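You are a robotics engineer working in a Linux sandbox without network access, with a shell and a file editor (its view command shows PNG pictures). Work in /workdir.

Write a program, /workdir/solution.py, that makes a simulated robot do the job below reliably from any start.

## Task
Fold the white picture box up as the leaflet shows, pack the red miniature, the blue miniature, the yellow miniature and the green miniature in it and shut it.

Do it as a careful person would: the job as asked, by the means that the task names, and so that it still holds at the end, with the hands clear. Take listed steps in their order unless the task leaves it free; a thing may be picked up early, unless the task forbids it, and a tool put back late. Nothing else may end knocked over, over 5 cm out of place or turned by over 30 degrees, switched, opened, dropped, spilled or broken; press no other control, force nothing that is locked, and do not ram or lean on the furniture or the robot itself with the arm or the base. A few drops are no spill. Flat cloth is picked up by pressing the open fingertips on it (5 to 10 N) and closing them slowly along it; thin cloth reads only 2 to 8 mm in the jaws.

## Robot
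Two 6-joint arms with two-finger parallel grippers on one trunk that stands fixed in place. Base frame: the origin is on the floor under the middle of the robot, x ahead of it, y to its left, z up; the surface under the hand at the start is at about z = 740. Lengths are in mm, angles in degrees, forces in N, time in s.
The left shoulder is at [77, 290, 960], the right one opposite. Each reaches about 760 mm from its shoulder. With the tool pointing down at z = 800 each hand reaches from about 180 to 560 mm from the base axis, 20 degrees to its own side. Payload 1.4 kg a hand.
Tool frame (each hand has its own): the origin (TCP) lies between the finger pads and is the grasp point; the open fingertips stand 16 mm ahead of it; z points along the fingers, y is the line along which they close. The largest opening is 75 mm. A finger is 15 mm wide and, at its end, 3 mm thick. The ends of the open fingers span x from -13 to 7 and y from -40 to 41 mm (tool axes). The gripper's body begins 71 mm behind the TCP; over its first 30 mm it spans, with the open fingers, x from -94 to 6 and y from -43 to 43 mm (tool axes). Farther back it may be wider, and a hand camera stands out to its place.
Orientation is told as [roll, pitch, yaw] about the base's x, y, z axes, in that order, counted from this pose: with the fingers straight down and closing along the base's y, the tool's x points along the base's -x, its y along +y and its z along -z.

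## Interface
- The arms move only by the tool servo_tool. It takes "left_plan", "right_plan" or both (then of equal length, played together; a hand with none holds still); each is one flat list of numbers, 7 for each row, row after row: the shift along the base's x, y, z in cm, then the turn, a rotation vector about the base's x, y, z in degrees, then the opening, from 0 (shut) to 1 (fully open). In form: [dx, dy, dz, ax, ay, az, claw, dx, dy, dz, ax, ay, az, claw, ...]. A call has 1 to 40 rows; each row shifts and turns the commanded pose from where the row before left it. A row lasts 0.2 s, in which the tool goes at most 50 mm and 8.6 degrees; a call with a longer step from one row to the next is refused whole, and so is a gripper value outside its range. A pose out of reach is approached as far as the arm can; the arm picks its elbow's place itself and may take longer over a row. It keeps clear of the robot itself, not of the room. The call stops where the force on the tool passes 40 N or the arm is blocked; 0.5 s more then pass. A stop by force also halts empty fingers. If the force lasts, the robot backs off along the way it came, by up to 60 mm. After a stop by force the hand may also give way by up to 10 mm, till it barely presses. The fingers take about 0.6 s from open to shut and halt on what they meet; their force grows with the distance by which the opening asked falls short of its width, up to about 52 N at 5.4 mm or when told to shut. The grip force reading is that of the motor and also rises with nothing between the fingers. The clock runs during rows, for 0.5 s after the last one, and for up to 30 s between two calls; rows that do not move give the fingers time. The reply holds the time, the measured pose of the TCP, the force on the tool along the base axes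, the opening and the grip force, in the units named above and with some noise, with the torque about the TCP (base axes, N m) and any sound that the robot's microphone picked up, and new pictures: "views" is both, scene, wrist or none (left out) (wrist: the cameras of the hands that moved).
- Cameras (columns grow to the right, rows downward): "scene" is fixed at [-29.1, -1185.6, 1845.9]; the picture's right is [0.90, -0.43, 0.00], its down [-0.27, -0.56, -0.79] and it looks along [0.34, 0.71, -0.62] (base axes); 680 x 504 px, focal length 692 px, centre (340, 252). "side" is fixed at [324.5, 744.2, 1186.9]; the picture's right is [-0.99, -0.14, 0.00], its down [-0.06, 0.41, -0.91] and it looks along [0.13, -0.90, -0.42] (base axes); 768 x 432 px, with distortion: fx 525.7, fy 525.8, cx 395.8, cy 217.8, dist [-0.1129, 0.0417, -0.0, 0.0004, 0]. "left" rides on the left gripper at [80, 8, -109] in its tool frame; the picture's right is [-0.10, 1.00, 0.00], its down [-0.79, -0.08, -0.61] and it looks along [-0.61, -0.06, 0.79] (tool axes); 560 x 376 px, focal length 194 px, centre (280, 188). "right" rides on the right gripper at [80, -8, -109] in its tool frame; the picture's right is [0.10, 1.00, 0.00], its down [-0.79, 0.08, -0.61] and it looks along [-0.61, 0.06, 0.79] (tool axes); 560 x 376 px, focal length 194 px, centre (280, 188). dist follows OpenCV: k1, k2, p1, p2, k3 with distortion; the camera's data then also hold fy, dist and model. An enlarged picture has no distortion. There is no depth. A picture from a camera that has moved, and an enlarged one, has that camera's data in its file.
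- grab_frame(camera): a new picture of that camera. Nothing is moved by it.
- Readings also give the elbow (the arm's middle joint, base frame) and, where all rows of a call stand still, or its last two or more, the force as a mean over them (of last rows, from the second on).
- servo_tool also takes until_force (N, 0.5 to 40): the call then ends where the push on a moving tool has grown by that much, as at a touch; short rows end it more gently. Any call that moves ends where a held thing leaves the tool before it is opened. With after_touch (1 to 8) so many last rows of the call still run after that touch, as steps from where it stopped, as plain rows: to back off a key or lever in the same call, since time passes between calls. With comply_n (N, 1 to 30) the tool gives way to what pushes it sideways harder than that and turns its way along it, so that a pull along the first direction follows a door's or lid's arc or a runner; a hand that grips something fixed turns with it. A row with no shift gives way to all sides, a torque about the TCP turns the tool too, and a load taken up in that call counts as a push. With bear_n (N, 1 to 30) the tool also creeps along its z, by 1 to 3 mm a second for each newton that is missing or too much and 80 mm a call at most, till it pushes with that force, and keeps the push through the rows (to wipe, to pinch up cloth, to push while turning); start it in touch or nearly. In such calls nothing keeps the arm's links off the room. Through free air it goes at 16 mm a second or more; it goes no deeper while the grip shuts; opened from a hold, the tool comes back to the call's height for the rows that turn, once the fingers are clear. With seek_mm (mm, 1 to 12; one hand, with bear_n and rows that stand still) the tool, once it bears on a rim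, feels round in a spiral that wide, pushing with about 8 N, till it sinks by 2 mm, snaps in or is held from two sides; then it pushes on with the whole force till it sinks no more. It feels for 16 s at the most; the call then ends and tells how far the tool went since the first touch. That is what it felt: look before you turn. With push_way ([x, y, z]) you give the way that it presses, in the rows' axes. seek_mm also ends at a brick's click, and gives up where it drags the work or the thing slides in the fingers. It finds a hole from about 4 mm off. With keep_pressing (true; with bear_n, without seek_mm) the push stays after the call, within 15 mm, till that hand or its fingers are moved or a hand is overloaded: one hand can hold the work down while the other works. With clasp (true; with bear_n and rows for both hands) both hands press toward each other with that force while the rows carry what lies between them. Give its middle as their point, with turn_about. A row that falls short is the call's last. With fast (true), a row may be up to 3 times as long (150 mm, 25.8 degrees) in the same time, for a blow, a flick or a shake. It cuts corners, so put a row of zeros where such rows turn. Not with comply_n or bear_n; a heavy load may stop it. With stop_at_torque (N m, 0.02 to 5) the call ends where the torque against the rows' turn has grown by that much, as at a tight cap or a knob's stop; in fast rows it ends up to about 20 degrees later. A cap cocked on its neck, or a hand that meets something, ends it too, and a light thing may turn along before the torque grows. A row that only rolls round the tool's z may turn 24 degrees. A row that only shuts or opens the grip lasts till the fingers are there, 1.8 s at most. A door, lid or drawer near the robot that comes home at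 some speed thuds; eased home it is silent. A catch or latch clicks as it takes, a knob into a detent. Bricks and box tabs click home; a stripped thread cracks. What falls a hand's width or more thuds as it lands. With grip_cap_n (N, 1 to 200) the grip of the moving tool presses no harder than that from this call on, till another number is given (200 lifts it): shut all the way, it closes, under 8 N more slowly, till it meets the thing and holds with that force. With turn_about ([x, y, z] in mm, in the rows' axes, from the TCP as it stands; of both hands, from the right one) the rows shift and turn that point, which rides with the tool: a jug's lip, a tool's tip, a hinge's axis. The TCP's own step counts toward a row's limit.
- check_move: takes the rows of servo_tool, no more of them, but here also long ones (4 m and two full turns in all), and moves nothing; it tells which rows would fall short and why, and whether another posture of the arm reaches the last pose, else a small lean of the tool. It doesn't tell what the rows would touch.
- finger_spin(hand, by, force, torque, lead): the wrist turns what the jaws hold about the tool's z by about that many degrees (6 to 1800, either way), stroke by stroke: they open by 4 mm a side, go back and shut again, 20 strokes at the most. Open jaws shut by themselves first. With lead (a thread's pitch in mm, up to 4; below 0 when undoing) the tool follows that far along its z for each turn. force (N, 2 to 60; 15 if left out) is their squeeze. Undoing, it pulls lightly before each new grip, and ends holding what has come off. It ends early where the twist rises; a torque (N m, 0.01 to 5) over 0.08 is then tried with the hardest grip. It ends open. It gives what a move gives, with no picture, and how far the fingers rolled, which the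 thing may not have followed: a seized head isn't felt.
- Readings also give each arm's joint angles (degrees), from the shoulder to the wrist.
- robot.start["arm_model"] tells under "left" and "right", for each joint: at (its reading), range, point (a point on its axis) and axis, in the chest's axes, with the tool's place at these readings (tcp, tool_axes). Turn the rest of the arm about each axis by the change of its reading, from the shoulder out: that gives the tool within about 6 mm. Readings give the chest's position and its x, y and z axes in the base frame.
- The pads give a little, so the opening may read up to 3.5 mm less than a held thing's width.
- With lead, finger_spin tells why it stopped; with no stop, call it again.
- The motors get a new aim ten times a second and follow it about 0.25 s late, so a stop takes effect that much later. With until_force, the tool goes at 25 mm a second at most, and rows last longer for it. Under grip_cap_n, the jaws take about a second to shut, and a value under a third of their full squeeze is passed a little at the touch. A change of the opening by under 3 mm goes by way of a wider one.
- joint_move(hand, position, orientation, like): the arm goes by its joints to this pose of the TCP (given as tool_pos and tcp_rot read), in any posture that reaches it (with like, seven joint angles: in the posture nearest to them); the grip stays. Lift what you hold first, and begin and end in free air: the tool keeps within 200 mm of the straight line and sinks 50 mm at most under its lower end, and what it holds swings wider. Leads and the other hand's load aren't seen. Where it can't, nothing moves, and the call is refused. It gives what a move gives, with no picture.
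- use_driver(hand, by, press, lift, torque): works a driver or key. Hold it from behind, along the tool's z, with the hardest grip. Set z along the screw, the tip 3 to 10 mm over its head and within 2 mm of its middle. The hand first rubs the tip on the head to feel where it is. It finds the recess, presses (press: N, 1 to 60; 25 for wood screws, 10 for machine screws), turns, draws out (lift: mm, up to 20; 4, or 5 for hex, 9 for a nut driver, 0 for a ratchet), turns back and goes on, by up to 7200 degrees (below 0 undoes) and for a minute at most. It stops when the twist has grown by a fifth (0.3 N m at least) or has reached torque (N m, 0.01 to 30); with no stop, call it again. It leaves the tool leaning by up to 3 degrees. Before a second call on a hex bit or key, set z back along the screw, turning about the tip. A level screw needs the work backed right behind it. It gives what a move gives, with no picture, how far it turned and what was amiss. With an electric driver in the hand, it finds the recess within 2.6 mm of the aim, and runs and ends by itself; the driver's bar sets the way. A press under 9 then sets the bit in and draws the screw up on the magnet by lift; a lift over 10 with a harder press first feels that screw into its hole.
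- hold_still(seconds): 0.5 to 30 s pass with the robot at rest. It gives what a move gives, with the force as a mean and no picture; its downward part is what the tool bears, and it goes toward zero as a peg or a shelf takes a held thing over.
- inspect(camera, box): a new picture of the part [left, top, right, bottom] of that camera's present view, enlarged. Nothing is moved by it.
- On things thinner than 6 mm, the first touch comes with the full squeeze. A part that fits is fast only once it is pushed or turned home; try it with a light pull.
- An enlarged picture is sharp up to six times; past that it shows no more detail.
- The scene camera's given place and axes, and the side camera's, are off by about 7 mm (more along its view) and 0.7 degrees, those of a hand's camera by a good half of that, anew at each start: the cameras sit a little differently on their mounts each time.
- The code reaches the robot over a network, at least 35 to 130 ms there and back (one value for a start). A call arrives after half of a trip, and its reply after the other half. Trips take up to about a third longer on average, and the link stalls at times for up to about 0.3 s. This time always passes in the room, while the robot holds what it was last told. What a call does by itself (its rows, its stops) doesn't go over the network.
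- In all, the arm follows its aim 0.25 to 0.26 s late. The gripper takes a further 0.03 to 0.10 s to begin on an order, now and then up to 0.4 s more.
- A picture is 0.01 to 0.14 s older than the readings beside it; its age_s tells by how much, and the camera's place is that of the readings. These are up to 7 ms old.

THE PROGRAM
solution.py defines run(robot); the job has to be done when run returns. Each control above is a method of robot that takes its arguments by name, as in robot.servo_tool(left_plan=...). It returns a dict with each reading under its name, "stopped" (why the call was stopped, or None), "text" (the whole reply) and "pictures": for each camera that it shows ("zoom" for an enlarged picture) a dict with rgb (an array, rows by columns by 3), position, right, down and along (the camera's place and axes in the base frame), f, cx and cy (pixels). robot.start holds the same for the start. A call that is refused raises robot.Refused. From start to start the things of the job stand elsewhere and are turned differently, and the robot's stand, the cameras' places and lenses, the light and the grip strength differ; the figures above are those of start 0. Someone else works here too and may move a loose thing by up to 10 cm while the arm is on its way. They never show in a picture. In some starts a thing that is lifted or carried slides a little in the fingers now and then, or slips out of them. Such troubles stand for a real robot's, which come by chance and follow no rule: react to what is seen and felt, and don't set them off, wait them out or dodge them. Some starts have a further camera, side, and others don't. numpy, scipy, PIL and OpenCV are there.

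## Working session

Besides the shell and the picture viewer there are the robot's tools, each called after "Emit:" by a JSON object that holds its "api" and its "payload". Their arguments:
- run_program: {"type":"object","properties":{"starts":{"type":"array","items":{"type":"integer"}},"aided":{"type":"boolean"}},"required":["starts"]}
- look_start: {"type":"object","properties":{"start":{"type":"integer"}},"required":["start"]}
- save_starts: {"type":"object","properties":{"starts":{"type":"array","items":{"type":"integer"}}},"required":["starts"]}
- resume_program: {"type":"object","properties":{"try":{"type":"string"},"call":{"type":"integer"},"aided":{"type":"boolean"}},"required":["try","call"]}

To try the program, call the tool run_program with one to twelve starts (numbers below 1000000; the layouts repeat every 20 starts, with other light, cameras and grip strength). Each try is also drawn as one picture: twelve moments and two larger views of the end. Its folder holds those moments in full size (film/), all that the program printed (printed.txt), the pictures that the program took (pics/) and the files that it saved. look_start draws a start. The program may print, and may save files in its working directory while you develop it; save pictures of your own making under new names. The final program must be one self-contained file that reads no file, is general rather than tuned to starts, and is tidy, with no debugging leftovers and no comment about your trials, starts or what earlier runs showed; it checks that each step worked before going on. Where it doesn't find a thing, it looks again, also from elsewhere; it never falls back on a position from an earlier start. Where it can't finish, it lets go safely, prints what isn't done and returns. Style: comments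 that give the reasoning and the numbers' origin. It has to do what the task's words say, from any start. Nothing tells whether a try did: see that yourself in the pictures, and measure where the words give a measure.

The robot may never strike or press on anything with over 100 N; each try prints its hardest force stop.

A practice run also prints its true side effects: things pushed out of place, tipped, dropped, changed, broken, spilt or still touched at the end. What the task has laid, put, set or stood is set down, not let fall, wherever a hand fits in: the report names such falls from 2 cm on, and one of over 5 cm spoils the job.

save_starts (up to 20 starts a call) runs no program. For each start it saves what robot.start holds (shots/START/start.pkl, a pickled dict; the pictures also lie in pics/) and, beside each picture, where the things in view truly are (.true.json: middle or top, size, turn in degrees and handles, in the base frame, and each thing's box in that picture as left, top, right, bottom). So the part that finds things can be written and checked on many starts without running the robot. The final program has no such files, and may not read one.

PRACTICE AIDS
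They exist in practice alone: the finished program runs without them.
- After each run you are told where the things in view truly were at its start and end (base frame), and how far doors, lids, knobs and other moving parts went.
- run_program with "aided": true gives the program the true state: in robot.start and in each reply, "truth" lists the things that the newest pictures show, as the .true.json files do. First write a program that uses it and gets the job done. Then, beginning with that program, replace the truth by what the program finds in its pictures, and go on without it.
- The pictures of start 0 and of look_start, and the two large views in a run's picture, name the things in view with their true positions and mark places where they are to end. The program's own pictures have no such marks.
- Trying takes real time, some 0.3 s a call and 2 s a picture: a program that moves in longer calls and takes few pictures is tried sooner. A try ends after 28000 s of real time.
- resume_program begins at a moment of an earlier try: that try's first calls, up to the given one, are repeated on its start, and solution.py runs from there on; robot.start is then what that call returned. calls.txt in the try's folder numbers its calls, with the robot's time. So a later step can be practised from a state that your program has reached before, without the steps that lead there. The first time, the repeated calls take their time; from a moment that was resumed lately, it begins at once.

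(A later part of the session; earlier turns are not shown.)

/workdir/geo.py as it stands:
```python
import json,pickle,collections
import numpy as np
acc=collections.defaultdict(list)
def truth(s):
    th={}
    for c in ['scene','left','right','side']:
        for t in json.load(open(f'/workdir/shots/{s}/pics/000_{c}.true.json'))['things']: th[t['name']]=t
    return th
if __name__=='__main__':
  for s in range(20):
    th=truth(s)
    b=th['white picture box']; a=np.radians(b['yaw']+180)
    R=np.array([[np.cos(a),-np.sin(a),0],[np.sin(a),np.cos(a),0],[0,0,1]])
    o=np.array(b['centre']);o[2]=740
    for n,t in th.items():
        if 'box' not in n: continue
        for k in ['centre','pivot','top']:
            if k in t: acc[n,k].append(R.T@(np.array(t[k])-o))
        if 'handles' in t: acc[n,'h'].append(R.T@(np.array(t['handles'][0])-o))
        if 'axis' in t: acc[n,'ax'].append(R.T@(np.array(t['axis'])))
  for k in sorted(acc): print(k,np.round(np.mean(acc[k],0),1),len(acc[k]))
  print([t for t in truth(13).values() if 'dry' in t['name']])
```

```bash
cd /workdir; cat src/arm.py; cat src/dev.py; cat mk; cat lg; cat src/x.py
```

```text
import numpy as np
import cv2
from scipy.spatial.transform import Rotation

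DOWN = np.diag([-1.0, 1.0, -1.0])
JOINTS = [0, 1, 3, 4, 5, 6]
FRICTION = np.array([0.26, 0.68, 0.48, 0.47, 0.41, 0.35])
SAG = np.array([0.04, -0.40, 0.20, -0.08, -0.06, 0.09])
BACKLASH = np.array([0.15, 0.06, 0.04, 0.06, 0.05, 0.03])
STIFFNESS = np.array([80.0, 80.0, 80.0, 10.0, 10.0, 10.0])
FINGER_BALLS = [(0, 2, 10, 6), (-8, 4, -10, 12), (-13, 10, -42, 19), (-50, 8, -50, 19), (-13, 10, -78, 20),
                (-75, 10, -78, 20)]
HAND_BALLS = [(-45, 0, -85, 34), (-45, 0, -115, 34), (0, 0, -125, 12), (25, 0, -125, 12), (50, 0, -125, 12),
              (85, 0, -118, 22)]
SPAN = 75.0
SHUT_TIP = np.array([0.0, 0.0, 16.0])


def vec(*v):
    return np.array(v, float)


def turn(*degrees):
    return cv2.Rodrigues(np.radians(np.array(degrees, float).ravel()))[0]


def turn_of(R):
    return np.degrees(cv2.Rodrigues(R)[0].ravel())


def gap(a, b):
    return (np.linalg.norm(a[:, None, :3] - b[:, :3], axis=2) - a[:, 3:] - b[:, 3]).min()


class Unreachable(Exception):
    pass


class Chain:
    def __init__(self, model, chest):
        self.at = np.array(model['at'])[JOINTS]
        self.points = np.array(model['point'])[JOINTS] + chest
        axes = np.array(model['axis'])[JOINTS]
        self.axes = axes / np.linalg.norm(axes, axis=1)[:, None]
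        self.limits = np.array(model['range'])[JOINTS]
        self.tcp = np.array(model['tcp']) + chest
        self.tool = Rotation.from_matrix(np.array(model['tool_axes']).T).as_matrix()
        self.wrist = self.tool.T @ (self.points[4] - self.tcp)

    def frames(self, q):
        R, t = np.eye(3), np.zeros(3)
        axes, points = np.empty((6, 3)), np.empty((6, 3))
        for i in range(6):
            axes[i], points[i] = R @ self.axes[i], R @ self.points[i] + t
            R = R @ turn(self.axes[i] * (q[i] - self.at[i]))
            t = points[i] - R @ self.points[i]
        return R @ self.tcp + t, R @ self.tool, axes, points

    def pose(self, q):
        return self.frames(q)[:2]

    def solve(self, p, R, q):
        q = np.array(q, float)
        for _ in range(40):
            now, Rnow, axes, points = self.frames(q)
            miss = np.r_[p - now, np.radians(turn_of(R @ Rnow.T)) * 200]
            if np.abs(miss).max() < 0.02:
                return q
            J = np.vstack([np.cross(axes, now - points).T, axes.T * 200])
            step = np.degrees(np.linalg.solve(J.T @ J + 25 * np.eye(6), J.T @ miss))
            q += step * min(1.0, 25 / np.abs(step).max())
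        raise Unreachable('no posture for %s' % np.round(p))

    def inverse(self, p, R):
        wrist = p + R @ self.wrist
        away = wrist - self.points[0]
        home = self.tcp + self.tool @ self.wrist - self.points[0]
        bearing = np.degrees(np.arctan2(away[1], away[0]) - np.arctan2(home[1], home[0]))
        q = vec(self.at[0] + bearing * np.sign(self.axes[0][2]), 30, 70, 60, 90, 0)
        _, R0, axes, _ = self.frames(q)
        q[5] = np.clip(turn_of(R @ R0.T) @ axes[5], -118, 118)
        q = self.solve(p, R, q)
        q[5] = (q[5] + 180) % 360 - 180
        if self.room(q) < 2:
            raise Unreachable('joints %s' % np.round(q))
        return q

    def balls(self, q, opening):
        p, R, _, joints = self.frames(q)
        hand = [(x, side * (opening / 2 + y), z, r) for side in (1, -1) for x, y, z, r in FINGER_BALLS] + HAND_BALLS
        hand = np.array(hand, float)
        hand[:, :3] = hand[:, :3] @ R.T + p
        arm = [[*joints[4], 47], [*joints[3], 55]]
        arm += [[*(joints[3] + (joints[2] - joints[3]) * s), 38] for s in np.linspace(0.2, 1, 6)]
        return np.vstack([hand, arm])

    def room(self, q):
        return min((q - self.limits[:, 0]).min(), (self.limits[:, 1] - q).min())


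class Arm:
    def __init__(self, rig, name):
        self.rig, self.name, self.own = rig, name, 1 if name == 'left' else -1
        self.chain = Chain(rig.reply['arm_model'][name], np.array(rig.reply['chest position']))
        self.claw = min(SPAN, rig.reply[name + '_opening'])
        self.error = lambda q: np.zeros(6)
        self.slip = np.zeros(6)
        self.resync()

    def reading(self):
        r = self.rig.reply
        R = Rotation.from_euler('xyz', r[self.name + '_tcp_rot'], degrees=True).as_matrix() @ DOWN
        return np.array(r[self.name + '_tool_pos']), R

    def joints(self):
        return self.chain.solve(*self.reading(), np.array(self.rig.reply[self.name + '_joint angles'])[JOINTS])

    def true(self, q):
        return q + self.error(q) - BACKLASH * self.slip

    def pose(self):
        return self.chain.pose(self.true(self.joints()))

    def goal(self):
        return self.chain.pose(self.true(self.q))

    def resync(self):
        self.command = self.reading()
        self.q = self.joints()
        self.push = np.zeros(3)
        self.rows = []

    def at(self, point=SHUT_TIP):
        p, R = self.pose()
        return p + R @ point

    def opening(self):
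        return self.rig.reply[self.name + '_opening']

    def settle(self):
        p, R = self.chain.pose(self.joints())
        wanted, Rwanted = self.chain.pose(self.q)
        self.command = self.command[0] + p - wanted, self.command[1] @ Rwanted.T @ R
        return self

    def lack(self, point):
        p, R, axes, points = self.chain.frames(self.joints())
        wanted, Rwanted = self.chain.pose(self.q)
        J = np.cross(axes, p + R @ point - points).T
        give = J / STIFFNESS @ J.T / 1000 + np.eye(3)
        return np.linalg.solve(give, wanted + Rwanted @ point - p - R @ point)

    def grip(self):
        return self.rig.reply[self.name + '_grasp_force']

    def force(self):
        return np.array(self.rig.reply[self.name + '_force'])

    def add(self, p, R, point, push, claw):
        before = self.true(self.q)
        wanted = self.chain.solve(p, R, before)
        self.slip = np.clip(self.slip + (wanted - before) / 0.12, -1, 1)
        q = self.q + wanted - before
        q += wanted - self.true(q)
        _, _, axes, points = self.chain.frames(q)
        torque = np.cross(axes, p + R @ point - points) @ push / 1000
        aim = q + SAG + FRICTION * self.slip + np.degrees(torque / STIFFNESS)
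        if self.chain.room(aim) < 0.5:
            raise Unreachable('%s joints %s' % (self.name, np.round(aim)))
        cp, cR = self.chain.pose(aim)
        shift, swing = cp - self.command[0], turn_of(cR @ self.command[1].T)
        n = int(max(np.linalg.norm(shift) / 48, np.linalg.norm(swing) / 8.4)) + 1
        self.rows += [[*(shift / 10 / n), *(swing / n), np.clip(claw / SPAN, 0, 1)]] * n
        self.command, self.q, self.push, self.claw = (cp, cR), q, push, claw
        self.rig.planned(self, q, aim)

    def to(self, place=None, R=None, point=SHUT_TIP, push=(0, 0, 0), claw=None, step=30.0, gradually=False):
        p0, R0 = self.goal()
        start = p0 + R0 @ point
        place = start if place is None else np.asarray(place, float)
        R = R0 if R is None else R
        swing = turn_of(R @ R0.T)
        push0, push = self.push, np.asarray(push, float)
        claw0, claw = self.claw, self.claw if claw is None else claw
        n = int(max(np.linalg.norm(place - start) / step, np.linalg.norm(swing) / min(7.0, step),
                    np.linalg.norm(push - push0) / 4)) + 1
        for s in np.arange(1, n + 1) / n:
            Rs = turn(swing * s) @ R0
            self.add(start + (place - start) * s - Rs @ point, Rs, point, push0 + (push - push0) * s,
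                     claw0 + (claw - claw0) * s if gradually else claw)
        return self

    def posture(self, place, R, point=SHUT_TIP):
        p = np.asarray(place, float) - R @ point
        return self.chain.inverse(p, R)

    def swing(self, q1, claw):
        q0 = self.true(self.q)
        reach = np.linalg.norm(self.chain.pose(q1)[0] - self.goal()[0])
        n = int(max(np.abs(q1 - q0).max() / 5.0, reach / 35)) + 1
        for s in np.arange(1, n + 1) / n:
            self.add(*self.chain.pose(q0 + (q1 - q0) * s), SHUT_TIP, np.zeros(3), claw)
        return self

    def wait(self, rows, claw=None):
        self.claw = self.claw if claw is None else claw
        self.rows += [[0, 0, 0, 0, 0, 0, np.clip(self.claw / SPAN, 0, 1)]] * rows
        return self

    def go(self, **options):
        return self.rig.go(**options)


class Rig:
    def __init__(self, robot):
        self.robot, self.reply = robot, robot.start
        self.left, self.right = Arm(self, 'left'), Arm(self, 'right')

    def go(self, **options):
        arms = [a for a in (self.left, self.right) if a.rows]
        n = max([len(a.rows) for a in arms], default=0)
        for a in arms:
            a.wait(n - len(a.rows))
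        whole = True
        for first in range(0, n, 40):
            plans = {a.name + '_plan': [float(v) for row in a.rows[first:first + 40] for v in row] for a in arms}
            self.reply = self.robot.servo_tool(**plans, **options)
            self.note(arms)
            if self.reply['stopped']:
                for a in arms:
                    a.resync()
                return False
            whole = whole and 'out of reach' not in self.reply['text']
        for a in arms:
            a.rows = []
        return whole

    def note(self, arms):
        pass

    def planned(self, arm, q, aim):
        pass


MARGINS = vec(25, 50, 40, 170, -640)
SWEEP = vec(6, 6, 5, 3.5, 3, 1.8)


class Route:
    def __init__(self, arm, other, things, opening):
        self.arm, self.things, self.opening = arm, things, opening
        self.other = other.chain.balls(other.true(other.q), other.claw)

    def clearance(self, q):
        balls = self.arm.chain.balls(q, self.opening)
        x, bottom = balls[:, 0], balls[:, 2] - balls[:, 3]
        return vec(gap(balls[:20], self.things), gap(balls, self.other), bottom.min() - TABLE,
                   (x - balls[:, 3] + np.maximum(0, bottom - 880) * 2)[:20].min(), -(x + balls[:, 3]).max())

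    def slack(self, path, ends, enough):
        worst = 0.0
        for a, b in zip(path, path[1:]):
            n = int(np.linalg.norm((b - a) * SWEEP) / 18) + 1
            for q in np.linspace(a, b, n + 1)[1:]:
                needs = [clear - 4 + 0.1 * np.linalg.norm((q - end) * SWEEP) for end, clear in ends]
                worst = min(worst, (self.clearance(q) - np.min([MARGINS, *needs], 0)).min())
                if worst < enough:
                    return worst
        return worst

    def find(self, goal):
        chain, start = self.arm.chain, self.arm.true(self.arm.q)
        ends = [(q, self.clearance(q)) for q in (start, goal)]
        chance = np.random.default_rng(0)
        def stray(q, size):
            return np.clip(q + chance.normal(size=6) * size / SWEEP, chain.limits[:, 0] + 6, chain.limits[:, 1] - 6)
        def backed(q, by):
            p, R = chain.pose(q)
            try:
                return stray(chain.solve(p - R[:, 2] * by / 2 + (0, 0, by / 2), R, q), 0)
            except Unreachable:
                return q
        paths = [[start, goal]]
        for by in (25, 50, 90):
            first, last = backed(start, by), backed(goal, by)
            paths += [[start, first, goal], [start, last, goal], [start, first, last, goal]]
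            paths += [[start, first, stray((first + last) / 2, size), last, goal] for size in np.linspace(30, 140, 60)]
        paths.sort(key=lambda path: np.linalg.norm(np.diff(path, axis=0) * SWEEP, axis=1).sum())
        best, most = None, -np.inf
        for path in paths:
            slack = self.slack(path, ends, most)
            if slack > most:
                best, most = path, slack
            if most >= 0:
                break
        self.most = most
        return best[1:]


import pickle,builtins,os,traceback
DRY=os.getcwd().startswith('/tmp/dry')
LOG=open('log.txt','w')
def log(*a): builtins.print(*a,file=LOG,flush=True)
def f1(v,f='%.1f'): return '('+' '.join(f%x for x in np.ravel(v))+')'
TN={'left side':'side+','right side':'side-','left front ear':'ear+','right front ear':'ear-','left back ear':'heel+','right back ear':'heel-','front wall':'front','wall top':'top','inner wall':'inner','back wall':'back','lid':'lid','left lid wing':'wing+','right lid wing':'wing-','lid flap':'flap'}
def tr(r): return {t['name'].replace('white picture box','').strip():t for t in r.get('truth',[])}
def tangs(r): return {TN[k]:v['now'] for k,v in tr(r).items() if 'now' in v and k in TN}
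def save(n,rgb): cv2.imwrite(n+'.jpg',rgb[...,::-1],[cv2.IMWRITE_JPEG_QUALITY,92])
def draw(v,R,t):
    im=v.rgb.copy(); keep,P,sl,miss,w=v.edges(R,t,1)
    for u,ww in zip(v.project(P),w): cv2.circle(im,tuple(int(x) for x in np.round(u)),1,(255,0,0) if ww<.4 else (0,0,255),-1)
    return im
class Spy:
    def __init__(s,robot,start,n): s.r,s.start,s.n,s.Refused=robot,start,n,robot.Refused; s.truth={}; s.box=None; s.things={}
    def __getattr__(s,k):
        def call(**a):
            r=getattr(s.r,k)(**a); s.n+=1; s.truth.update(tangs(r)); s.seen=tangs(r); s.things.update(tr(r))
            if '' in tr(r): t=tr(r)['']; s.box=vec(*t['centre'],(t['yaw']+360)%360-180,t['tilt'])
            for l in r['text'].split('\n'):
                if l and not l.startswith(('time','left_','right_','chest','left joints','right joints','stops so far')) and k in('servo_tool','hold_still'): log('  >>',s.n,l.replace('stopped in ','').replace('; the commanded pose is now the measured one','').replace('out of reach, approached as far as the arm can','OOR')[:130])
            return r
        return call
class Dev(Job):
    n=0; rec=[]
    def local(s,P): return s.heading().T@(P-s.box[:3])
    def look(s,*arms,widest=7):
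        pics=[s.robot.grab_frame(camera=a.name)['pictures'][a.name] for a in arms]
        shots=[s.eye.take(a,p) for a,p in zip(arms,pics)]
        prior=s.eye.x[:19].copy(),np.sqrt(np.diag(s.eye.P)[:19])
        if not DRY:
            s.eye.expect(1,**s.robot.truth); s.eye.loosen(3,1.5)
            if s.off is not None and np.abs((s.robot.box[[0,1,3]]+s.off)-s.box[[0,1,3]]).max()>8: log('  jump',f1(s.robot.box[[0,1,3]]+s.off-s.box[[0,1,3]])); s.box[[0,1,3]]=s.robot.box[[0,1,3]]+s.off
        q=s.eye.fit(shots,widest) if not DRY else (0,0)
        if DRY: return pics
        s.off=s.box[[0,1,3]]-s.robot.box[[0,1,3]]
        s.rec.append(dict(shots=[(v.rgb,v.free,v.eye,v.R,v.f,v.centre) for v,_,_ in shots],x=s.eye.x[:19].copy(),prior=prior,truth=dict(s.robot.truth),things=dict(s.robot.things)))
        for v,a,_ in shots: save('v%03d'%s.n,draw(v,*s.eye.frames())); s.n+=1
        log('v%03d'%(s.n-1),'#%d'%s.robot.n,''.join(a.name[0] for a in arms),'%d/%d'%q,f1(s.box,'%.0f'),'off',f1(s.off,'%.0f'),' '.join('%s=%.0f'%(k,v) for k,v in s.robot.truth.items() if abs(v-s.last.get(k,0))>1.5)); s.last.update({k:v for k,v in s.robot.truth.items() if abs(v-s.last.get(k,0))>1.5})
        return pics
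    def note(s,name,arm=None,keep=False):
        arm=arm or s.left
        r=s.robot.inspect(camera=arm.name,box=[100,20,460,300]); R=s.rig.reply
        if keep: save('v%03d'%s.n,r['pictures']['zoom']['rgb']); s.n+=1
        p,Rr=arm.pose(); gp,gR=arm.goal()
        log('   ',' '.join('%s=%.0f'%(n,s.robot.truth.get(n,-99)) for n in name.split()),'o%.1f/%.1f g%.0f'%(arm.opening(),arm.claw,arm.grip()),'e',f1(s.heading().T@(p+Rr@SHUT_TIP-gp-gR@SHUT_TIP),'%.0f'),'push',f1(arm.push,'%.0f'),'F',f1(R[arm.name+'_force'],'%.0f'))
    def routed(s,route,path):
        if route.most<0: log('ROUTE',route.arm.name,'%.0f'%route.most,len(path),[f.line[:60] for f in traceback.extract_stack()[-5:-2]][-2:])
    def trace(s,arm,force=0): DRY or builtins.print(' F'+f1(arm.force(),'%.0f') if force else ' %s%.0f/g%.0f'%(arm.name[0],arm.opening(),arm.grip()),file=LOG,end='')
    def probe(s,hand,tag=''):
        if DRY: return
        arm=hand.arm; e=s.eye; x,P,seen=e.x.copy(),e.P.copy(),dict(e.seen_at)
        pic=s.robot.grab_frame(camera=arm.name)['pictures'][arm.name]
        shot=e.take(arm,pic); k=np.arange(18,24)+e.first[arm]; e.P[k,k]+=1.5**2; e.expect(.3,**s.robot.truth)
        e.P[:4,:]=e.P[:,:4]=0; e.P[range(4),range(4)]=1e-4
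        q=e.fit([shot],10); p,R=arm.pose(); o=arm.opening(); loc=lambda P:((s.local(P)-hand.hinge)@hand.out,s.local(P)[2])
        log('   ',tag,'%s=%.0f'%(hand.name,s.robot.truth.get(hand.name,-99)),'A'+f1(loc(p+R@hand.anchor(o))),'B'+f1(loc(p+R@hand.anchor(-o))),'%d/%d'%q,'o%.1f/%.1f g%.0f'%(o,arm.claw,arm.grip()))
        e.x[:]=x; e.P[:]=P; e.seen_at=seen
    def shot(s,cam='scene',at=(0,0,20),w=110):
        if DRY: return
        if cam in('left','right'): box=[100,20,460,300]
        else:
            u=View(s.robot.start['pictures'][cam]).project(s.place(*at)); box=[int(max(0,u[0]-w)),int(max(0,u[1]-w*.7)),int(u[0]+w),int(u[1]+w*.7)]
        r=s.robot.inspect(camera=cam,box=box); save('v%03d'%s.n,r['pictures']['zoom']['rgb']); log('v%03d'%s.n,'zoom',cam); s.n+=1
    def state(s):
        e=s.eye
        return dict(start=s.robot.start,n=s.robot.n,truth=s.robot.truth,tbox=s.robot.box,things=s.robot.things,reply={k:v for k,v in s.rig.reply.items() if k!='pictures'},x=e.x,P=e.P,seen=[e.seen_at[a] for a in(s.left,s.right)],
            arms=[{k:getattr(a,k) for k in('command','q','push','claw','slip','rows')} for a in(s.left,s.right)],job={k:v for k,v in s.__dict__.items() if k not in('robot','rig','left','right','eye','box','n','last')})
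    def restore(s,c):
        e=s.eye; e.x[:]=c['x']; e.P[:]=c['P']; s.rig.reply=c['reply']; s.robot.truth,s.robot.box,s.robot.things=c['truth'],c['tbox'],c['things']; s.__dict__.update(c['job'])
        for a,q,d in zip((s.left,s.right),c['seen'],c['arms']): e.seen_at[a]=q; a.__dict__.update(d)
WORST={}; GAP=45; JOB=[]
def planned(rig,arm,q,aim):
    if not DRY: return
    o=rig.left if arm is rig.right else rig.right; b=arm.chain.balls(q,arm.claw); c=arm.chain.balls(aim,arm.claw)[:20]; c=c[c[:,2]-c[:,3]<880]
    where=tuple(f.line[:70] for f in traceback.extract_stack() if f.filename.endswith('solution.py') and f.name not in('planned','add','to','swing','run','travel','rise','route'))
    for k,v,lim in(('gap',gap(b,o.chain.balls(o.q,o.claw)),GAP),('stand',(c[:,0]-c[:,3]).min(initial=999),160)):
        if v<lim and v<WORST.get((k,arm.name,where),999): WORST[k,arm.name,where]=v
Rig.planned=planned
def board(start):
    t=tr(start); m=np.array([v['centre'][:2] for k,v in t.items() if 'miniature' in k and 'goal' not in k])
    c=m.mean(0); u=np.linalg.svd(m-c)[2][0]; u*=np.sign(u[1])
    return np.array([c+u*k-vec(u[1],-u[0])*42.5 for k in np.linspace(-165,165,67)])
def run(robot):
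    c=pickle.load(open(RESUME,'rb')) if RESUME else None
    if DRY and c: robot.r.update(c['reply'])
    spy=Spy(robot,c['start'] if c else robot.start,c['n'] if c else 0); s=Dev(spy); s.off=None; s.last={}; JOB.append(s)
    s.board=board(spy.start)
    if c: s.restore(c)
    else:
        t=tr(robot.start)['']; s.box[:]=*t['centre'][:2],740,(t['yaw']+360)%360-180
    try:
        for step in TODO or STEPS:
            log('==',step,'#%d'%spy.n); pickle.dump(s.state(),open('ck_%s.pkl'%step,'wb')); getattr(s,step)(); s.rig.go()
        pickle.dump(s.state(),open('ck_end.pkl','wb'))
    except Exception as e: log('CRASH',repr(e)); [log('  at',f.name,f.line[:90]) for f in traceback.extract_tb(e.__traceback__)[1:4]]
    for k,v in WORST.items(): log('WARN',k,'%.0f'%v)
    log('== end #%d'%spy.n); pickle.dump(s.rec,open('rec.pkl','wb'))
#!/bin/bash
# ./mk START [RUN CKPT [steps...]]   builds the dev solution (optionally resuming) and dry-runs it
cd /workdir; S=$1; R=None; T='[]'
if [ -n "$2" ]; then D=$(ls -d runs/$2*_start$S | tail -1); R="'/workdir/$D/ck_$3.pkl'"; C=$3; shift 3; T=$(python3 -c "import sys;print(sys.argv[1:])" "$@"); [ "$T" = '[]' ] && T="STEPS[STEPS.index('$C'):]"
python3 -c "import pickle;print('resume try','$(basename $D)','call',pickle.load(open($R,'rb'))['n'])"; fi
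(cat src/arm.py src/box.py src/eye.py src/job.py src/dev.py; [ -f src/x.py ] && cat src/x.py; echo "RESUME=$R; TODO=$T") > solution.py
python3 dry.py $((S%20)) 2>&1 | tail -4; grep -v '^   [ a-z+=0-9-]* o[0-9]' /tmp/dry/log.txt | grep -v "^==" | tail -12 | cut -c1-170
#!/bin/bash
cd /workdir; cut -c1-190 $(./last $1)/log.txt | tail -n ${2:-200}
def pre(self):
    self.take_front(); self.shift(362,0,0)
    for n in ('heel+','heel-'): self.tuck(self.right,n)
    self.stand_back(); self.left.to(step=3).wait(1,claw=36); self.rise(self.left); self.rig.go()
Dev.pre=pre
```

```bash
cd /workdir; cat src/box.py src/eye.py; cat dry.py; ls runs | tail -12; ls runs/068*; cat /tmp/h.py
```

```text
TABLE = 740.0
CARD = 2.8


def mirrored(half):
    return half + [(-x, y) for x, y in half[::-1]]


def flipped(outline, side):
    return [(side * x, y) for x, y in outline]


def blank_panels():
    panels = [('base', None, (0, 0), (0, 1), mirrored([(91.5, -96.5), (91.5, 96.5)])),
              ('front', 'base', (0, 96.5), (0, 1), mirrored([(92.5, 96.5), (92.5, 135.7)])),
              ('top', 'front', (0, 135.7), (0, 1), mirrored([(88.3, 135.7), (88.3, 142.6)])),
              ('inner', 'top', (0, 142.6), (0, 1),
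               mirrored([(88.3, 142.6), (85.5, 179), (67.5, 179), (65.5, 182), (34.5, 182), (32.5, 179)])),
              ('back', 'base', (0, -96.5), (0, -1), mirrored([(91.5, -135.5), (91.5, -96.5)])),
              ('lid', 'back', (0, -135.5), (0, -1), mirrored([(87.5, -318.4), (87.5, -135.5)])),
              ('flap', 'lid', (0, -318.4), (0, -1), mirrored([(70.5, -351), (82, -318.4)]))]
    for side, mark in ((1, '+'), (-1, '-')):
        panels += [
            ('side' + mark, 'base', (side * 91.5, 0), (side, 0),
             flipped([(91.5, -93.5), (130.5, -93.5), (130.5, 93.5), (91.5, 93.5)], side)),
            ('ear' + mark, 'side' + mark, (0, 93.5), (0, 1),
             flipped([(94.5, 93.5), (128.5, 93.5), (128.5, 123.5), (118.5, 143.5), (94.5, 143.5)], side)),
            ('heel' + mark, 'side' + mark, (0, -93.5), (0, -1),
             flipped([(94.5, -93.5), (128.5, -93.5), (128.5, -120), (118.5, -140), (94.5, -140)], side)),
            ('wing' + mark, 'lid', (side * 87.5, 0), (side, 0),
             flipped([(87.5, -142), (95, -144.2), (103, -150.8), (111, -161.5), (118, -176), (118, -302),
                      (87.5, -313)], side))]
    return panels


class Blank:
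    def __init__(self):
        panels = blank_panels()
        self.names = [p[0] for p in panels]
        self.parent = [self.names.index(p[1]) if p[1] else -1 for p in panels]
        self.pivot = np.array([[*p[2], CARD / 2] for p in panels])
        self.axis = np.array([[p[3][1], -p[3][0], 0] for p in panels], float)
        self.outline = []
        for p in panels:
            o = np.array(p[4], float)
            self.outline.append(o if cv2.contourArea(o.astype(np.float32), True) > 0 else o[::-1])
        self.moves = np.eye(len(panels), dtype=bool)
        for i, parent in enumerate(self.parent):
            if parent >= 0:
                self.moves[i] |= self.moves[parent]
        self.moves[:, 0] = False
        rims = [(i, o) for i, o in enumerate(self.outline)]
        rims += [(0, vec((x - 18, 87.7), (x - 18, 92.3), (x + 18, 92.3), (x + 18, 87.7))) for x in (-50, 50)]
        owner, spot, along = [], [], []
        for i, o in rims:
            for a, b in zip(o, np.roll(o, -1, 0)):
                n = max(1, round(np.linalg.norm(b - a) / 4))
                way = (b - a) / np.linalg.norm(b - a)
                for s in (np.arange(n) + 0.5) / n:
                    beyond = a + (b - a) * s + vec(way[1], -way[0]) * 1.2
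                    if not any(self.covers(k, beyond[None])[0] for k in range(len(panels)) if k != i):
                        owner.append(i), spot.append(a + (b - a) * s), along.append([*way, 0])
        self.owner, self.spot, self.along = np.array(owner), np.array(spot), np.array(along)
        self.dots = []
        for i, o in enumerate(self.outline):
            low, high = o.min(0) + 0.1, o.max(0) - 0.1
            x, y = np.meshgrid(*[np.linspace(a, b, int((b - a) / 18) + 2) for a, b in zip(low, high)])
            dots = np.c_[x.ravel(), y.ravel(), np.full(x.size, CARD / 2)]
            self.dots.append(dots[self.covers(i, dots[:, :2])])

    def covers(self, i, xy):
        a = self.outline[i]
        b = np.roll(a, -1, 0)
        x, y = xy[:, :1], xy[:, 1:2]
        crosses = (a[:, 1] > y) != (b[:, 1] > y)
        at = a[:, 0] + (y - a[:, 1]) * (b[:, 0] - a[:, 0]) / (b[:, 1] - a[:, 1] + 1e-9)
        return (crosses & (x < at)).sum(1) % 2 == 1

    def frames(self, pose, angles):
        R, t = np.empty((len(self.names), 3, 3)), np.empty((len(self.names), 3))
        R[0], t[0] = turn(0, 0, pose[3]), pose[:3]
        for i in range(1, len(self.names)):
            k = self.parent[i]
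            R[i] = R[k] @ turn(self.axis[i] * angles[i])
            t[i] = t[k] + (R[k] - R[i]) @ self.pivot[i]
        return R, t

    def rim(self, R, t, eye):
        local = np.einsum('kji,kj->ki', R, eye - t)
        height = np.where(local[:, 2] > CARD / 2, CARD, 0.0)
        o = self.owner
        points = np.einsum('nij,nj->ni', R[o], np.c_[self.spot, height[o]]) + t[o]
        along = np.einsum('nij,nj->ni', R[o], self.along) * np.where(height[o] > 0, 1, -1)[:, None]
        return points, along

    def hidden(self, R, t, eye, points, owner):
        out = np.zeros(len(points), bool)
        for i in range(len(self.names)):
            a, b = R[i].T @ (eye - t[i]), (points - t[i]) @ R[i]
            s = (CARD / 2 - a[2]) / (b[:, 2] - a[2] + 1e-9)
            some = (s > 0) & (s < 1) & (owner != i) & ~out
            out[some] = self.covers(i, a[:2] + (b[some, :2] - a[:2]) * s[some, None])
        return out


BLANK = Blank()


class View:
    def __init__(self, picture):
        self.rgb = picture['rgb']
        self.eye = np.array(picture['position'], float)
        self.R = Rotation.from_matrix(np.c_[picture['right'], picture['down'], picture['along']]).as_matrix()
        self.f, self.centre = picture['f'], vec(picture['cx'] - 0.5, picture['cy'] - 0.5)
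        self.red = cv2.GaussianBlur(self.rgb[..., 0].astype(np.float32), (0, 0), 0.7)
        self.free = np.ones(self.red.shape, np.uint8)

    def project(self, points):
        c = (np.asarray(points) - self.eye) @ self.R
        return c[..., :2] / np.maximum(c[..., 2:], 1e-3) * self.f + self.centre

    def sample(self, image, uv):
        uv = np.clip(uv, -10, 10000).astype(np.float32)
        return cv2.remap(image, uv[..., 0], uv[..., 1], cv2.INTER_LINEAR, borderMode=cv2.BORDER_REPLICATE)

    def shows(self, uv):
        h, w = self.free.shape
        ok = (uv > 2).all(1) & (uv[:, 0] < w - 3) & (uv[:, 1] < h - 3)
        ok[ok] = self.free[uv[ok, 1].astype(int), uv[ok, 0].astype(int)] > 0
        return ok

    def edges(self, R, t, sigma):
        points, along = BLANK.rim(R, t, self.eye)
        uv = self.project(points)
        keep = np.flatnonzero(self.shows(uv))
        keep = keep[~BLANK.hidden(R, t, self.eye, points[keep], BLANK.owner[keep])]
        if not len(keep):
            return keep, np.zeros((0, 3)), np.zeros((0, 3)), np.zeros(0), np.zeros(0)
        points, uv = points[keep], uv[keep]
        run = self.project(points + along[keep]) - uv
        length = np.linalg.norm(run, axis=1)
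        out = np.c_[-run[:, 1], run[:, 0]] / length[:, None]
        reach = int(2.5 * sigma + 3) * 2
        steps = np.arange(-reach - 4, reach + 5) / 2
        line = self.sample(self.red, uv[:, None] + out[:, None] * steps[:, None])
        drop = (line[:, 2:-6] - line[:, 6:-2])
        peak = (drop >= np.roll(drop, 1, 1)) & (drop > np.roll(drop, -1, 1))
        peak[:, [0, -1]] = False
        bend = np.minimum(np.roll(drop, 1, 1) + np.roll(drop, -1, 1) - 2 * drop, -1e-3)
        place = steps[4:-4] - np.clip((np.roll(drop, -1, 1) - np.roll(drop, 1, 1)) / (2 * bend), -.5, .5) / 2
        strength = np.clip((drop / (line[:, :-8] + 15) - 0.06) / 0.15, 0, 1) * peak
        weight = strength * np.exp(-0.5 * (place / sigma) ** 2)
        total = weight.sum(1)
        miss = (weight * place).sum(1) / (total + 1e-9)
        trust = total / (total + 0.3) * np.minimum(1, length * 2)
        c = (points - self.eye) @ self.R
        slope = np.c_[out, -(out * c[:, :2]).sum(1) / c[:, 2]] * (self.f / c[:, 2:]) @ self.R.T
        return keep, points, slope, miss, trust


FINGER_APEX = vec(6.0, 39.0, 13.5)
LOCAL = vec(0.12, 0.2, 0.25, 0.25, 0.25, 0.2)


def hand_parts(opening):
    parts = []
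    for side in (1, -1):
        y = opening / 2
        parts.append(vec((6, y, 16), (-6, y, 16), (6, y + 3, 16), (-6, y + 3, 16), (6, y + 9, -15), (-30, y + 9, -15),
                         (6, y, -15), (-30, y, -15)) * vec(1, side, 1))
        parts.append(vec((6, y + 9, -15), (-30, y + 9, -15), (6, y, -15), (-30, y, -15), (6, y + 30, -60),
                         (-95, y + 30, -62), (6, y, -62), (-95, y, -62)) * vec(1, side, 1))
    wide = max(45, opening / 2 + 32)
    parts.append(np.array([(x, y, z) for x in (8, -95) for y in (wide, -wide) for z in (-58, -100)], float))
    return parts


def tube(a, b, radius):
    return np.array([end + radius * d for end in (a, b) for d in np.vstack([np.eye(3), -np.eye(3)]) * 1.3])


class Tracker:
    def __init__(self, rig):
        self.rig = rig
        hand = [1.2, 1.2, 1.2, 2.5, 2.5, 2.5] + [0.3] * 12 + [*LOCAL] + [4.0] * 3 + [0.4] * 3
        self.P = np.diag(vec(10, 10, 3, 3, *[0.2] * 15, *hand, *hand) ** 2)
        self.x = np.zeros(len(self.P))
        self.box, self.angles = self.x[:4], self.x[4:19]
        self.first, self.seen_at, self.mount = {}, {}, {}
        for k, arm in enumerate((rig.left, rig.right)):
            self.first[arm] = 19 + 30 * k
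            self.seen_at[arm] = arm.q
            p, R = arm.reading()
            view = View(rig.reply['pictures'][arm.name])
            self.mount[arm] = R.T @ (view.eye - p), R.T @ view.R
            arm.error = lambda q, arm=arm: self.basis(arm, q) @ self.x[self.first[arm]:self.first[arm] + 24]

    def kinship(self, arm, q):
        return np.exp(-np.linalg.norm(q - self.seen_at[arm]) / 40)

    def basis(self, arm, q):
        a = np.radians(2 * q)
        return np.hstack([np.eye(6), np.diag(np.sin(a)), np.diag(np.cos(a)), np.eye(6) * self.kinship(arm, q)])

    def camera_in_tool(self, arm):
        off = self.x[self.first[arm] + 24:self.first[arm] + 30]
        return self.mount[arm][0] + off[:3], turn(off[3:]) @ self.mount[arm][1]

    def aim(self, view, arm, q):
        p, R, axes, points = arm.chain.frames(arm.true(q))
        eye, Rc = self.camera_in_tool(arm)
        view.eye, view.R = p + R @ eye, R @ Rc
        moves = np.zeros((6, len(self.x)))
        k = self.first[arm]
        moves[:, k:k + 24] = np.vstack([np.radians(np.cross(axes, view.eye - points).T), axes.T]) @ self.basis(arm, q)
        moves[:3, k + 24:k + 27] = moves[3:, k + 27:k + 30] = R
        return moves

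    def cover(self, view, arm):
        for other in self.first:
            p, R, _, joints = other.chain.frames(other.true(other.joints()))
            parts = [part @ R.T + p for part in hand_parts(other.opening())]
            if other is not arm:
                parts += [tube(p + R @ vec(-45, 0, -100), joints[4], 35), tube(joints[4], joints[3], 35),
                          tube(joints[3], joints[2], 35), tube(p + R @ vec(0, 0, -120), p + R @ vec(90, 0, -115), 20)]
            for part in parts:
                part = part[(part - view.eye) @ view.R[:, 2] > 5]
                if len(part) > 2:
                    uv = np.clip(view.project(part), -5000, 5000).astype(np.int32)
                    cv2.fillConvexPoly(view.free, cv2.convexHull(uv), 0)
        view.free = cv2.erode(view.free, np.ones((9, 9), np.uint8))

    def forget(self, index, sd, value=None):
        self.P[index, :] = self.P[:, index] = 0
        self.P[index, index] = sd ** 2
        if value is not None:
            self.x[index] = value

    def expect(self, sd, **angles):
        for name, value in angles.items():
            self.forget(4 + BLANK.names.index(name), sd, value)

    def loosen(self, mm, degrees):
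        self.P[[0, 1, 3], [0, 1, 3]] += vec(mm, mm, degrees) ** 2

    def frames(self):
        return BLANK.frames(self.box, self.angles)

    def take(self, arm, picture):
        q = arm.joints()
        local = np.arange(18, 24) + self.first[arm]
        keep = 0.9 * self.kinship(arm, q)
        self.x[local] *= keep
        self.P[local, :] *= keep
        self.P[:, local] *= keep
        self.P[local, local] += (1 - keep ** 2) * LOCAL ** 2
        self.seen_at[arm] = q
        view = View(picture)
        self.aim(view, arm, q)
        self.cover(view, arm)
        return view, arm, q

    def equations(self, shot, R, t, sigma):
        view = shot[0]
        camera = self.aim(*shot)
        keep, points, slope, miss, trust = view.edges(R, t, sigma)
        J = -np.c_[slope, np.radians(np.cross(points - view.eye, slope))] @ camera
        J[:, :3] = slope
        J[:, 3] = np.radians(np.cross(points - t[0], slope)[:, 2])
        axes, pivots = np.einsum('kij,kj->ki', R, BLANK.axis), np.einsum('kij,kj->ki', R, BLANK.pivot) + t
        lever = np.cross(points[:, None] - pivots, slope[:, None])
        J[:, 4:19] = np.radians((lever * axes).sum(2)) * BLANK.moves[BLANK.owner[keep]]
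        return J, miss, trust

    def fit(self, shots, widest):
        before, prior = self.x.copy(), np.linalg.inv(self.P)
        for sigma in [s for s in (14, 10, 7, 5, 3.5, 2.5, 1.7, 1.2, 0.8) if s <= widest for _ in range(2)]:
            R, t = self.frames()
            J, miss, trust = (np.concatenate(v) for v in zip(*[self.equations(s, R, t, sigma) for s in shots]))
            weighted = J.T * trust / (1.5 * sigma) ** 2
            H = weighted @ J + prior
            self.x += np.linalg.solve(H, weighted @ miss - prior @ (self.x - before))
        self.P = np.linalg.inv(H)
        return (trust > 0.4).sum(), len(trust)

    def see_fingers(self, arm, pictures):
        view = View(pictures[0])
        bright = np.max([p['rgb'][..., 1] for p in pictures], 0).astype(np.float32)
        k = self.first[arm] + 24
        for side in (1, -1):
            apex = FINGER_APEX * vec(1, side, 1)
            view.eye, view.R = self.camera_in_tool(arm)
            guess = view.project(apex)
            left, top = guess.astype(int) - 22
            patch = cv2.resize(bright[top:top + 50, left:left + 45], None, fx=4, fy=4, interpolation=cv2.INTER_CUBIC)
            dark = patch < np.percentile(patch, (3, 60)).mean()
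            _, labels, stats, _ = cv2.connectedComponentsWithStats(dark.astype(np.uint8))
            rows, columns = np.nonzero(labels == 1 + np.argmax(stats[1:, cv2.CC_STAT_AREA]))
            found = vec(columns[rows < rows.min() + 12].mean(), rows.min()) / 4 - 0.375 + (left, top)
            slope = np.array([view.project(apex + d) - guess for d in np.eye(3)]).T
            J = np.zeros((2, len(self.x)))
            J[:, k:k + 6] = -np.c_[slope, np.radians(np.cross(apex - view.eye, slope))]
            gain = self.P @ J.T @ np.linalg.inv(J @ self.P @ J.T + 0.3 ** 2 * np.eye(2))
            self.x += gain @ (found - guess)
            self.P -= gain @ J @ self.P
"""offline reach check: python3 dry.py START  (a robot that just follows its rows)"""
import pickle,sys,runpy,os,io,contextlib,numpy as np
from scipy.spatial.transform import Rotation as Rot
st=pickle.load(open(f'/workdir/shots/{sys.argv[1]}/start.pkl','rb'))
import geo; st["truth"]=list(geo.truth(int(sys.argv[1])).values())
os.makedirs('/tmp/dry',exist_ok=True); os.chdir('/tmp/dry')
m=runpy.run_path('/workdir/solution.py')
D=np.diag([-1.,1,-1])
class Fake:
    class Refused(Exception): pass
    def __init__(s):
        s.start=st; s.r=dict(st); s.r['pictures']=dict(st['pictures'],zoom=st['pictures']['scene']); s.r['text']=''
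        s.ch={h:m['Chain'](st['arm_model'][h],np.array([0,0,960.])) for h in('left','right')}
    def servo_tool(s,**k):
        r=dict(s.r)
        for h in('left','right'):
            if h+'_plan' not in k: continue
            p=np.array(r[h+'_tool_pos']);R=Rot.from_euler('xyz',r[h+'_tcp_rot'],degrees=True).as_matrix()@D
            q=np.array(r[h+'_joint angles'])[[0,1,3,4,5,6]]
            for row in np.reshape(k[h+'_plan'],(-1,7)):
                p=p+row[:3]*10; R=m['turn'](row[3:6])@R; q=s.ch[h].solve(p,R,q)
            r[h+'_tool_pos']=p.tolist(); r[h+'_tcp_rot']=Rot.from_matrix(R@D).as_euler('xyz',degrees=True).tolist(); r[h+'_joint angles']=np.insert(q,2,0).tolist(); r[h+'_opening']=row[6]*75+3*(row[6]<.55); r[h+'_grasp_force']=15*(row[6]<.55)
        s.r=r; return r
    def __getattr__(s,n): return lambda **k:s.r
with contextlib.redirect_stdout(io.StringIO()): m['run'](Fake())
print('dry ok')
057_start4
058_start4
059_start4
060_start4
061_start4
062_start4
063_start4
064_start4
065_start4
066_start4
067_start4
068_start4
calls.txt
ck_end.pkl
ck_fold_flap.pkl
ck_fold_wings.pkl
ck_leave_front.pkl
ck_pre.pkl
ck_raise_lid.pkl
ck_shut.pkl
film
film.png
log.txt
pics
printed.txt
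rec.pkl
solution.py
v000.jpg
v001.jpg
v002.jpg
v003.jpg
v004.jpg
v005.jpg
v006.jpg
v007.jpg
v008.jpg
v009.jpg
v010.jpg
v011.jpg
v012.jpg
v013.jpg
v014.jpg
v015.jpg
v016.jpg
v017.jpg
v018.jpg
v019.jpg
v020.jpg
v021.jpg
v022.jpg
v023.jpg
v024.jpg
v025.jpg
v026.jpg
v027.jpg
v028.jpg
v029.jpg
import pickle,sys,os,numpy as np,runpy
os.makedirs('/tmp/dry',exist_ok=True); os.chdir('/tmp/dry')
src=''.join(open('/workdir/src/%s.py'%n).read() for n in('arm','box','eye','job'))
exec(src)
np.set_printoptions(precision=1,suppress=True,linewidth=160)
class Rb:
    def __init__(s,n=4): s.start=pickle.load(open('/workdir/shots/%d/start.pkl'%n,'rb'))
def job(x=345,y=0,n=4):
    j=Job(Rb(n)); j.box[:]=x,y,740,0; return j
def cq(a): return a.chain.solve(*a.command,a.q)
def cloud(R,t,names=None):
    P=[];N=[]
    for i,n in enumerate(BLANK.names):
        if names and n not in names: continue
        o=BLANK.outline[i]; lo,hi=o.min(0),o.max(0)
        g=np.array([(x,y) for x in np.linspace(lo[0]+.1,hi[0]-.1,int((hi[0]-lo[0])/4)+2) for y in np.linspace(lo[1]+.1,hi[1]-.1,int((hi[1]-lo[1])/4)+2)])
        g=g[BLANK.covers(i,g)]; P.append(np.c_[g,np.full(len(g),1.4)]@R[i].T+t[i]); N+=[n]*len(g)
    return np.vstack(P),np.array(N)
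def near(balls,P,N,skip=()):
    d=np.linalg.norm(balls[:,None,:3]-P,axis=2)-balls[:,3:]
    d[list(skip)]=999
    i,k=np.unravel_index(d.argmin(),d.shape); return '%.0f(b%d,%s)'%(d[i,k],i,N[k])
def angs(**k): return np.array([k.get(n.replace('+','P').replace('-','M'),k.get(n.rstrip('+-'),0)) for n in BLANK.names],float)
```

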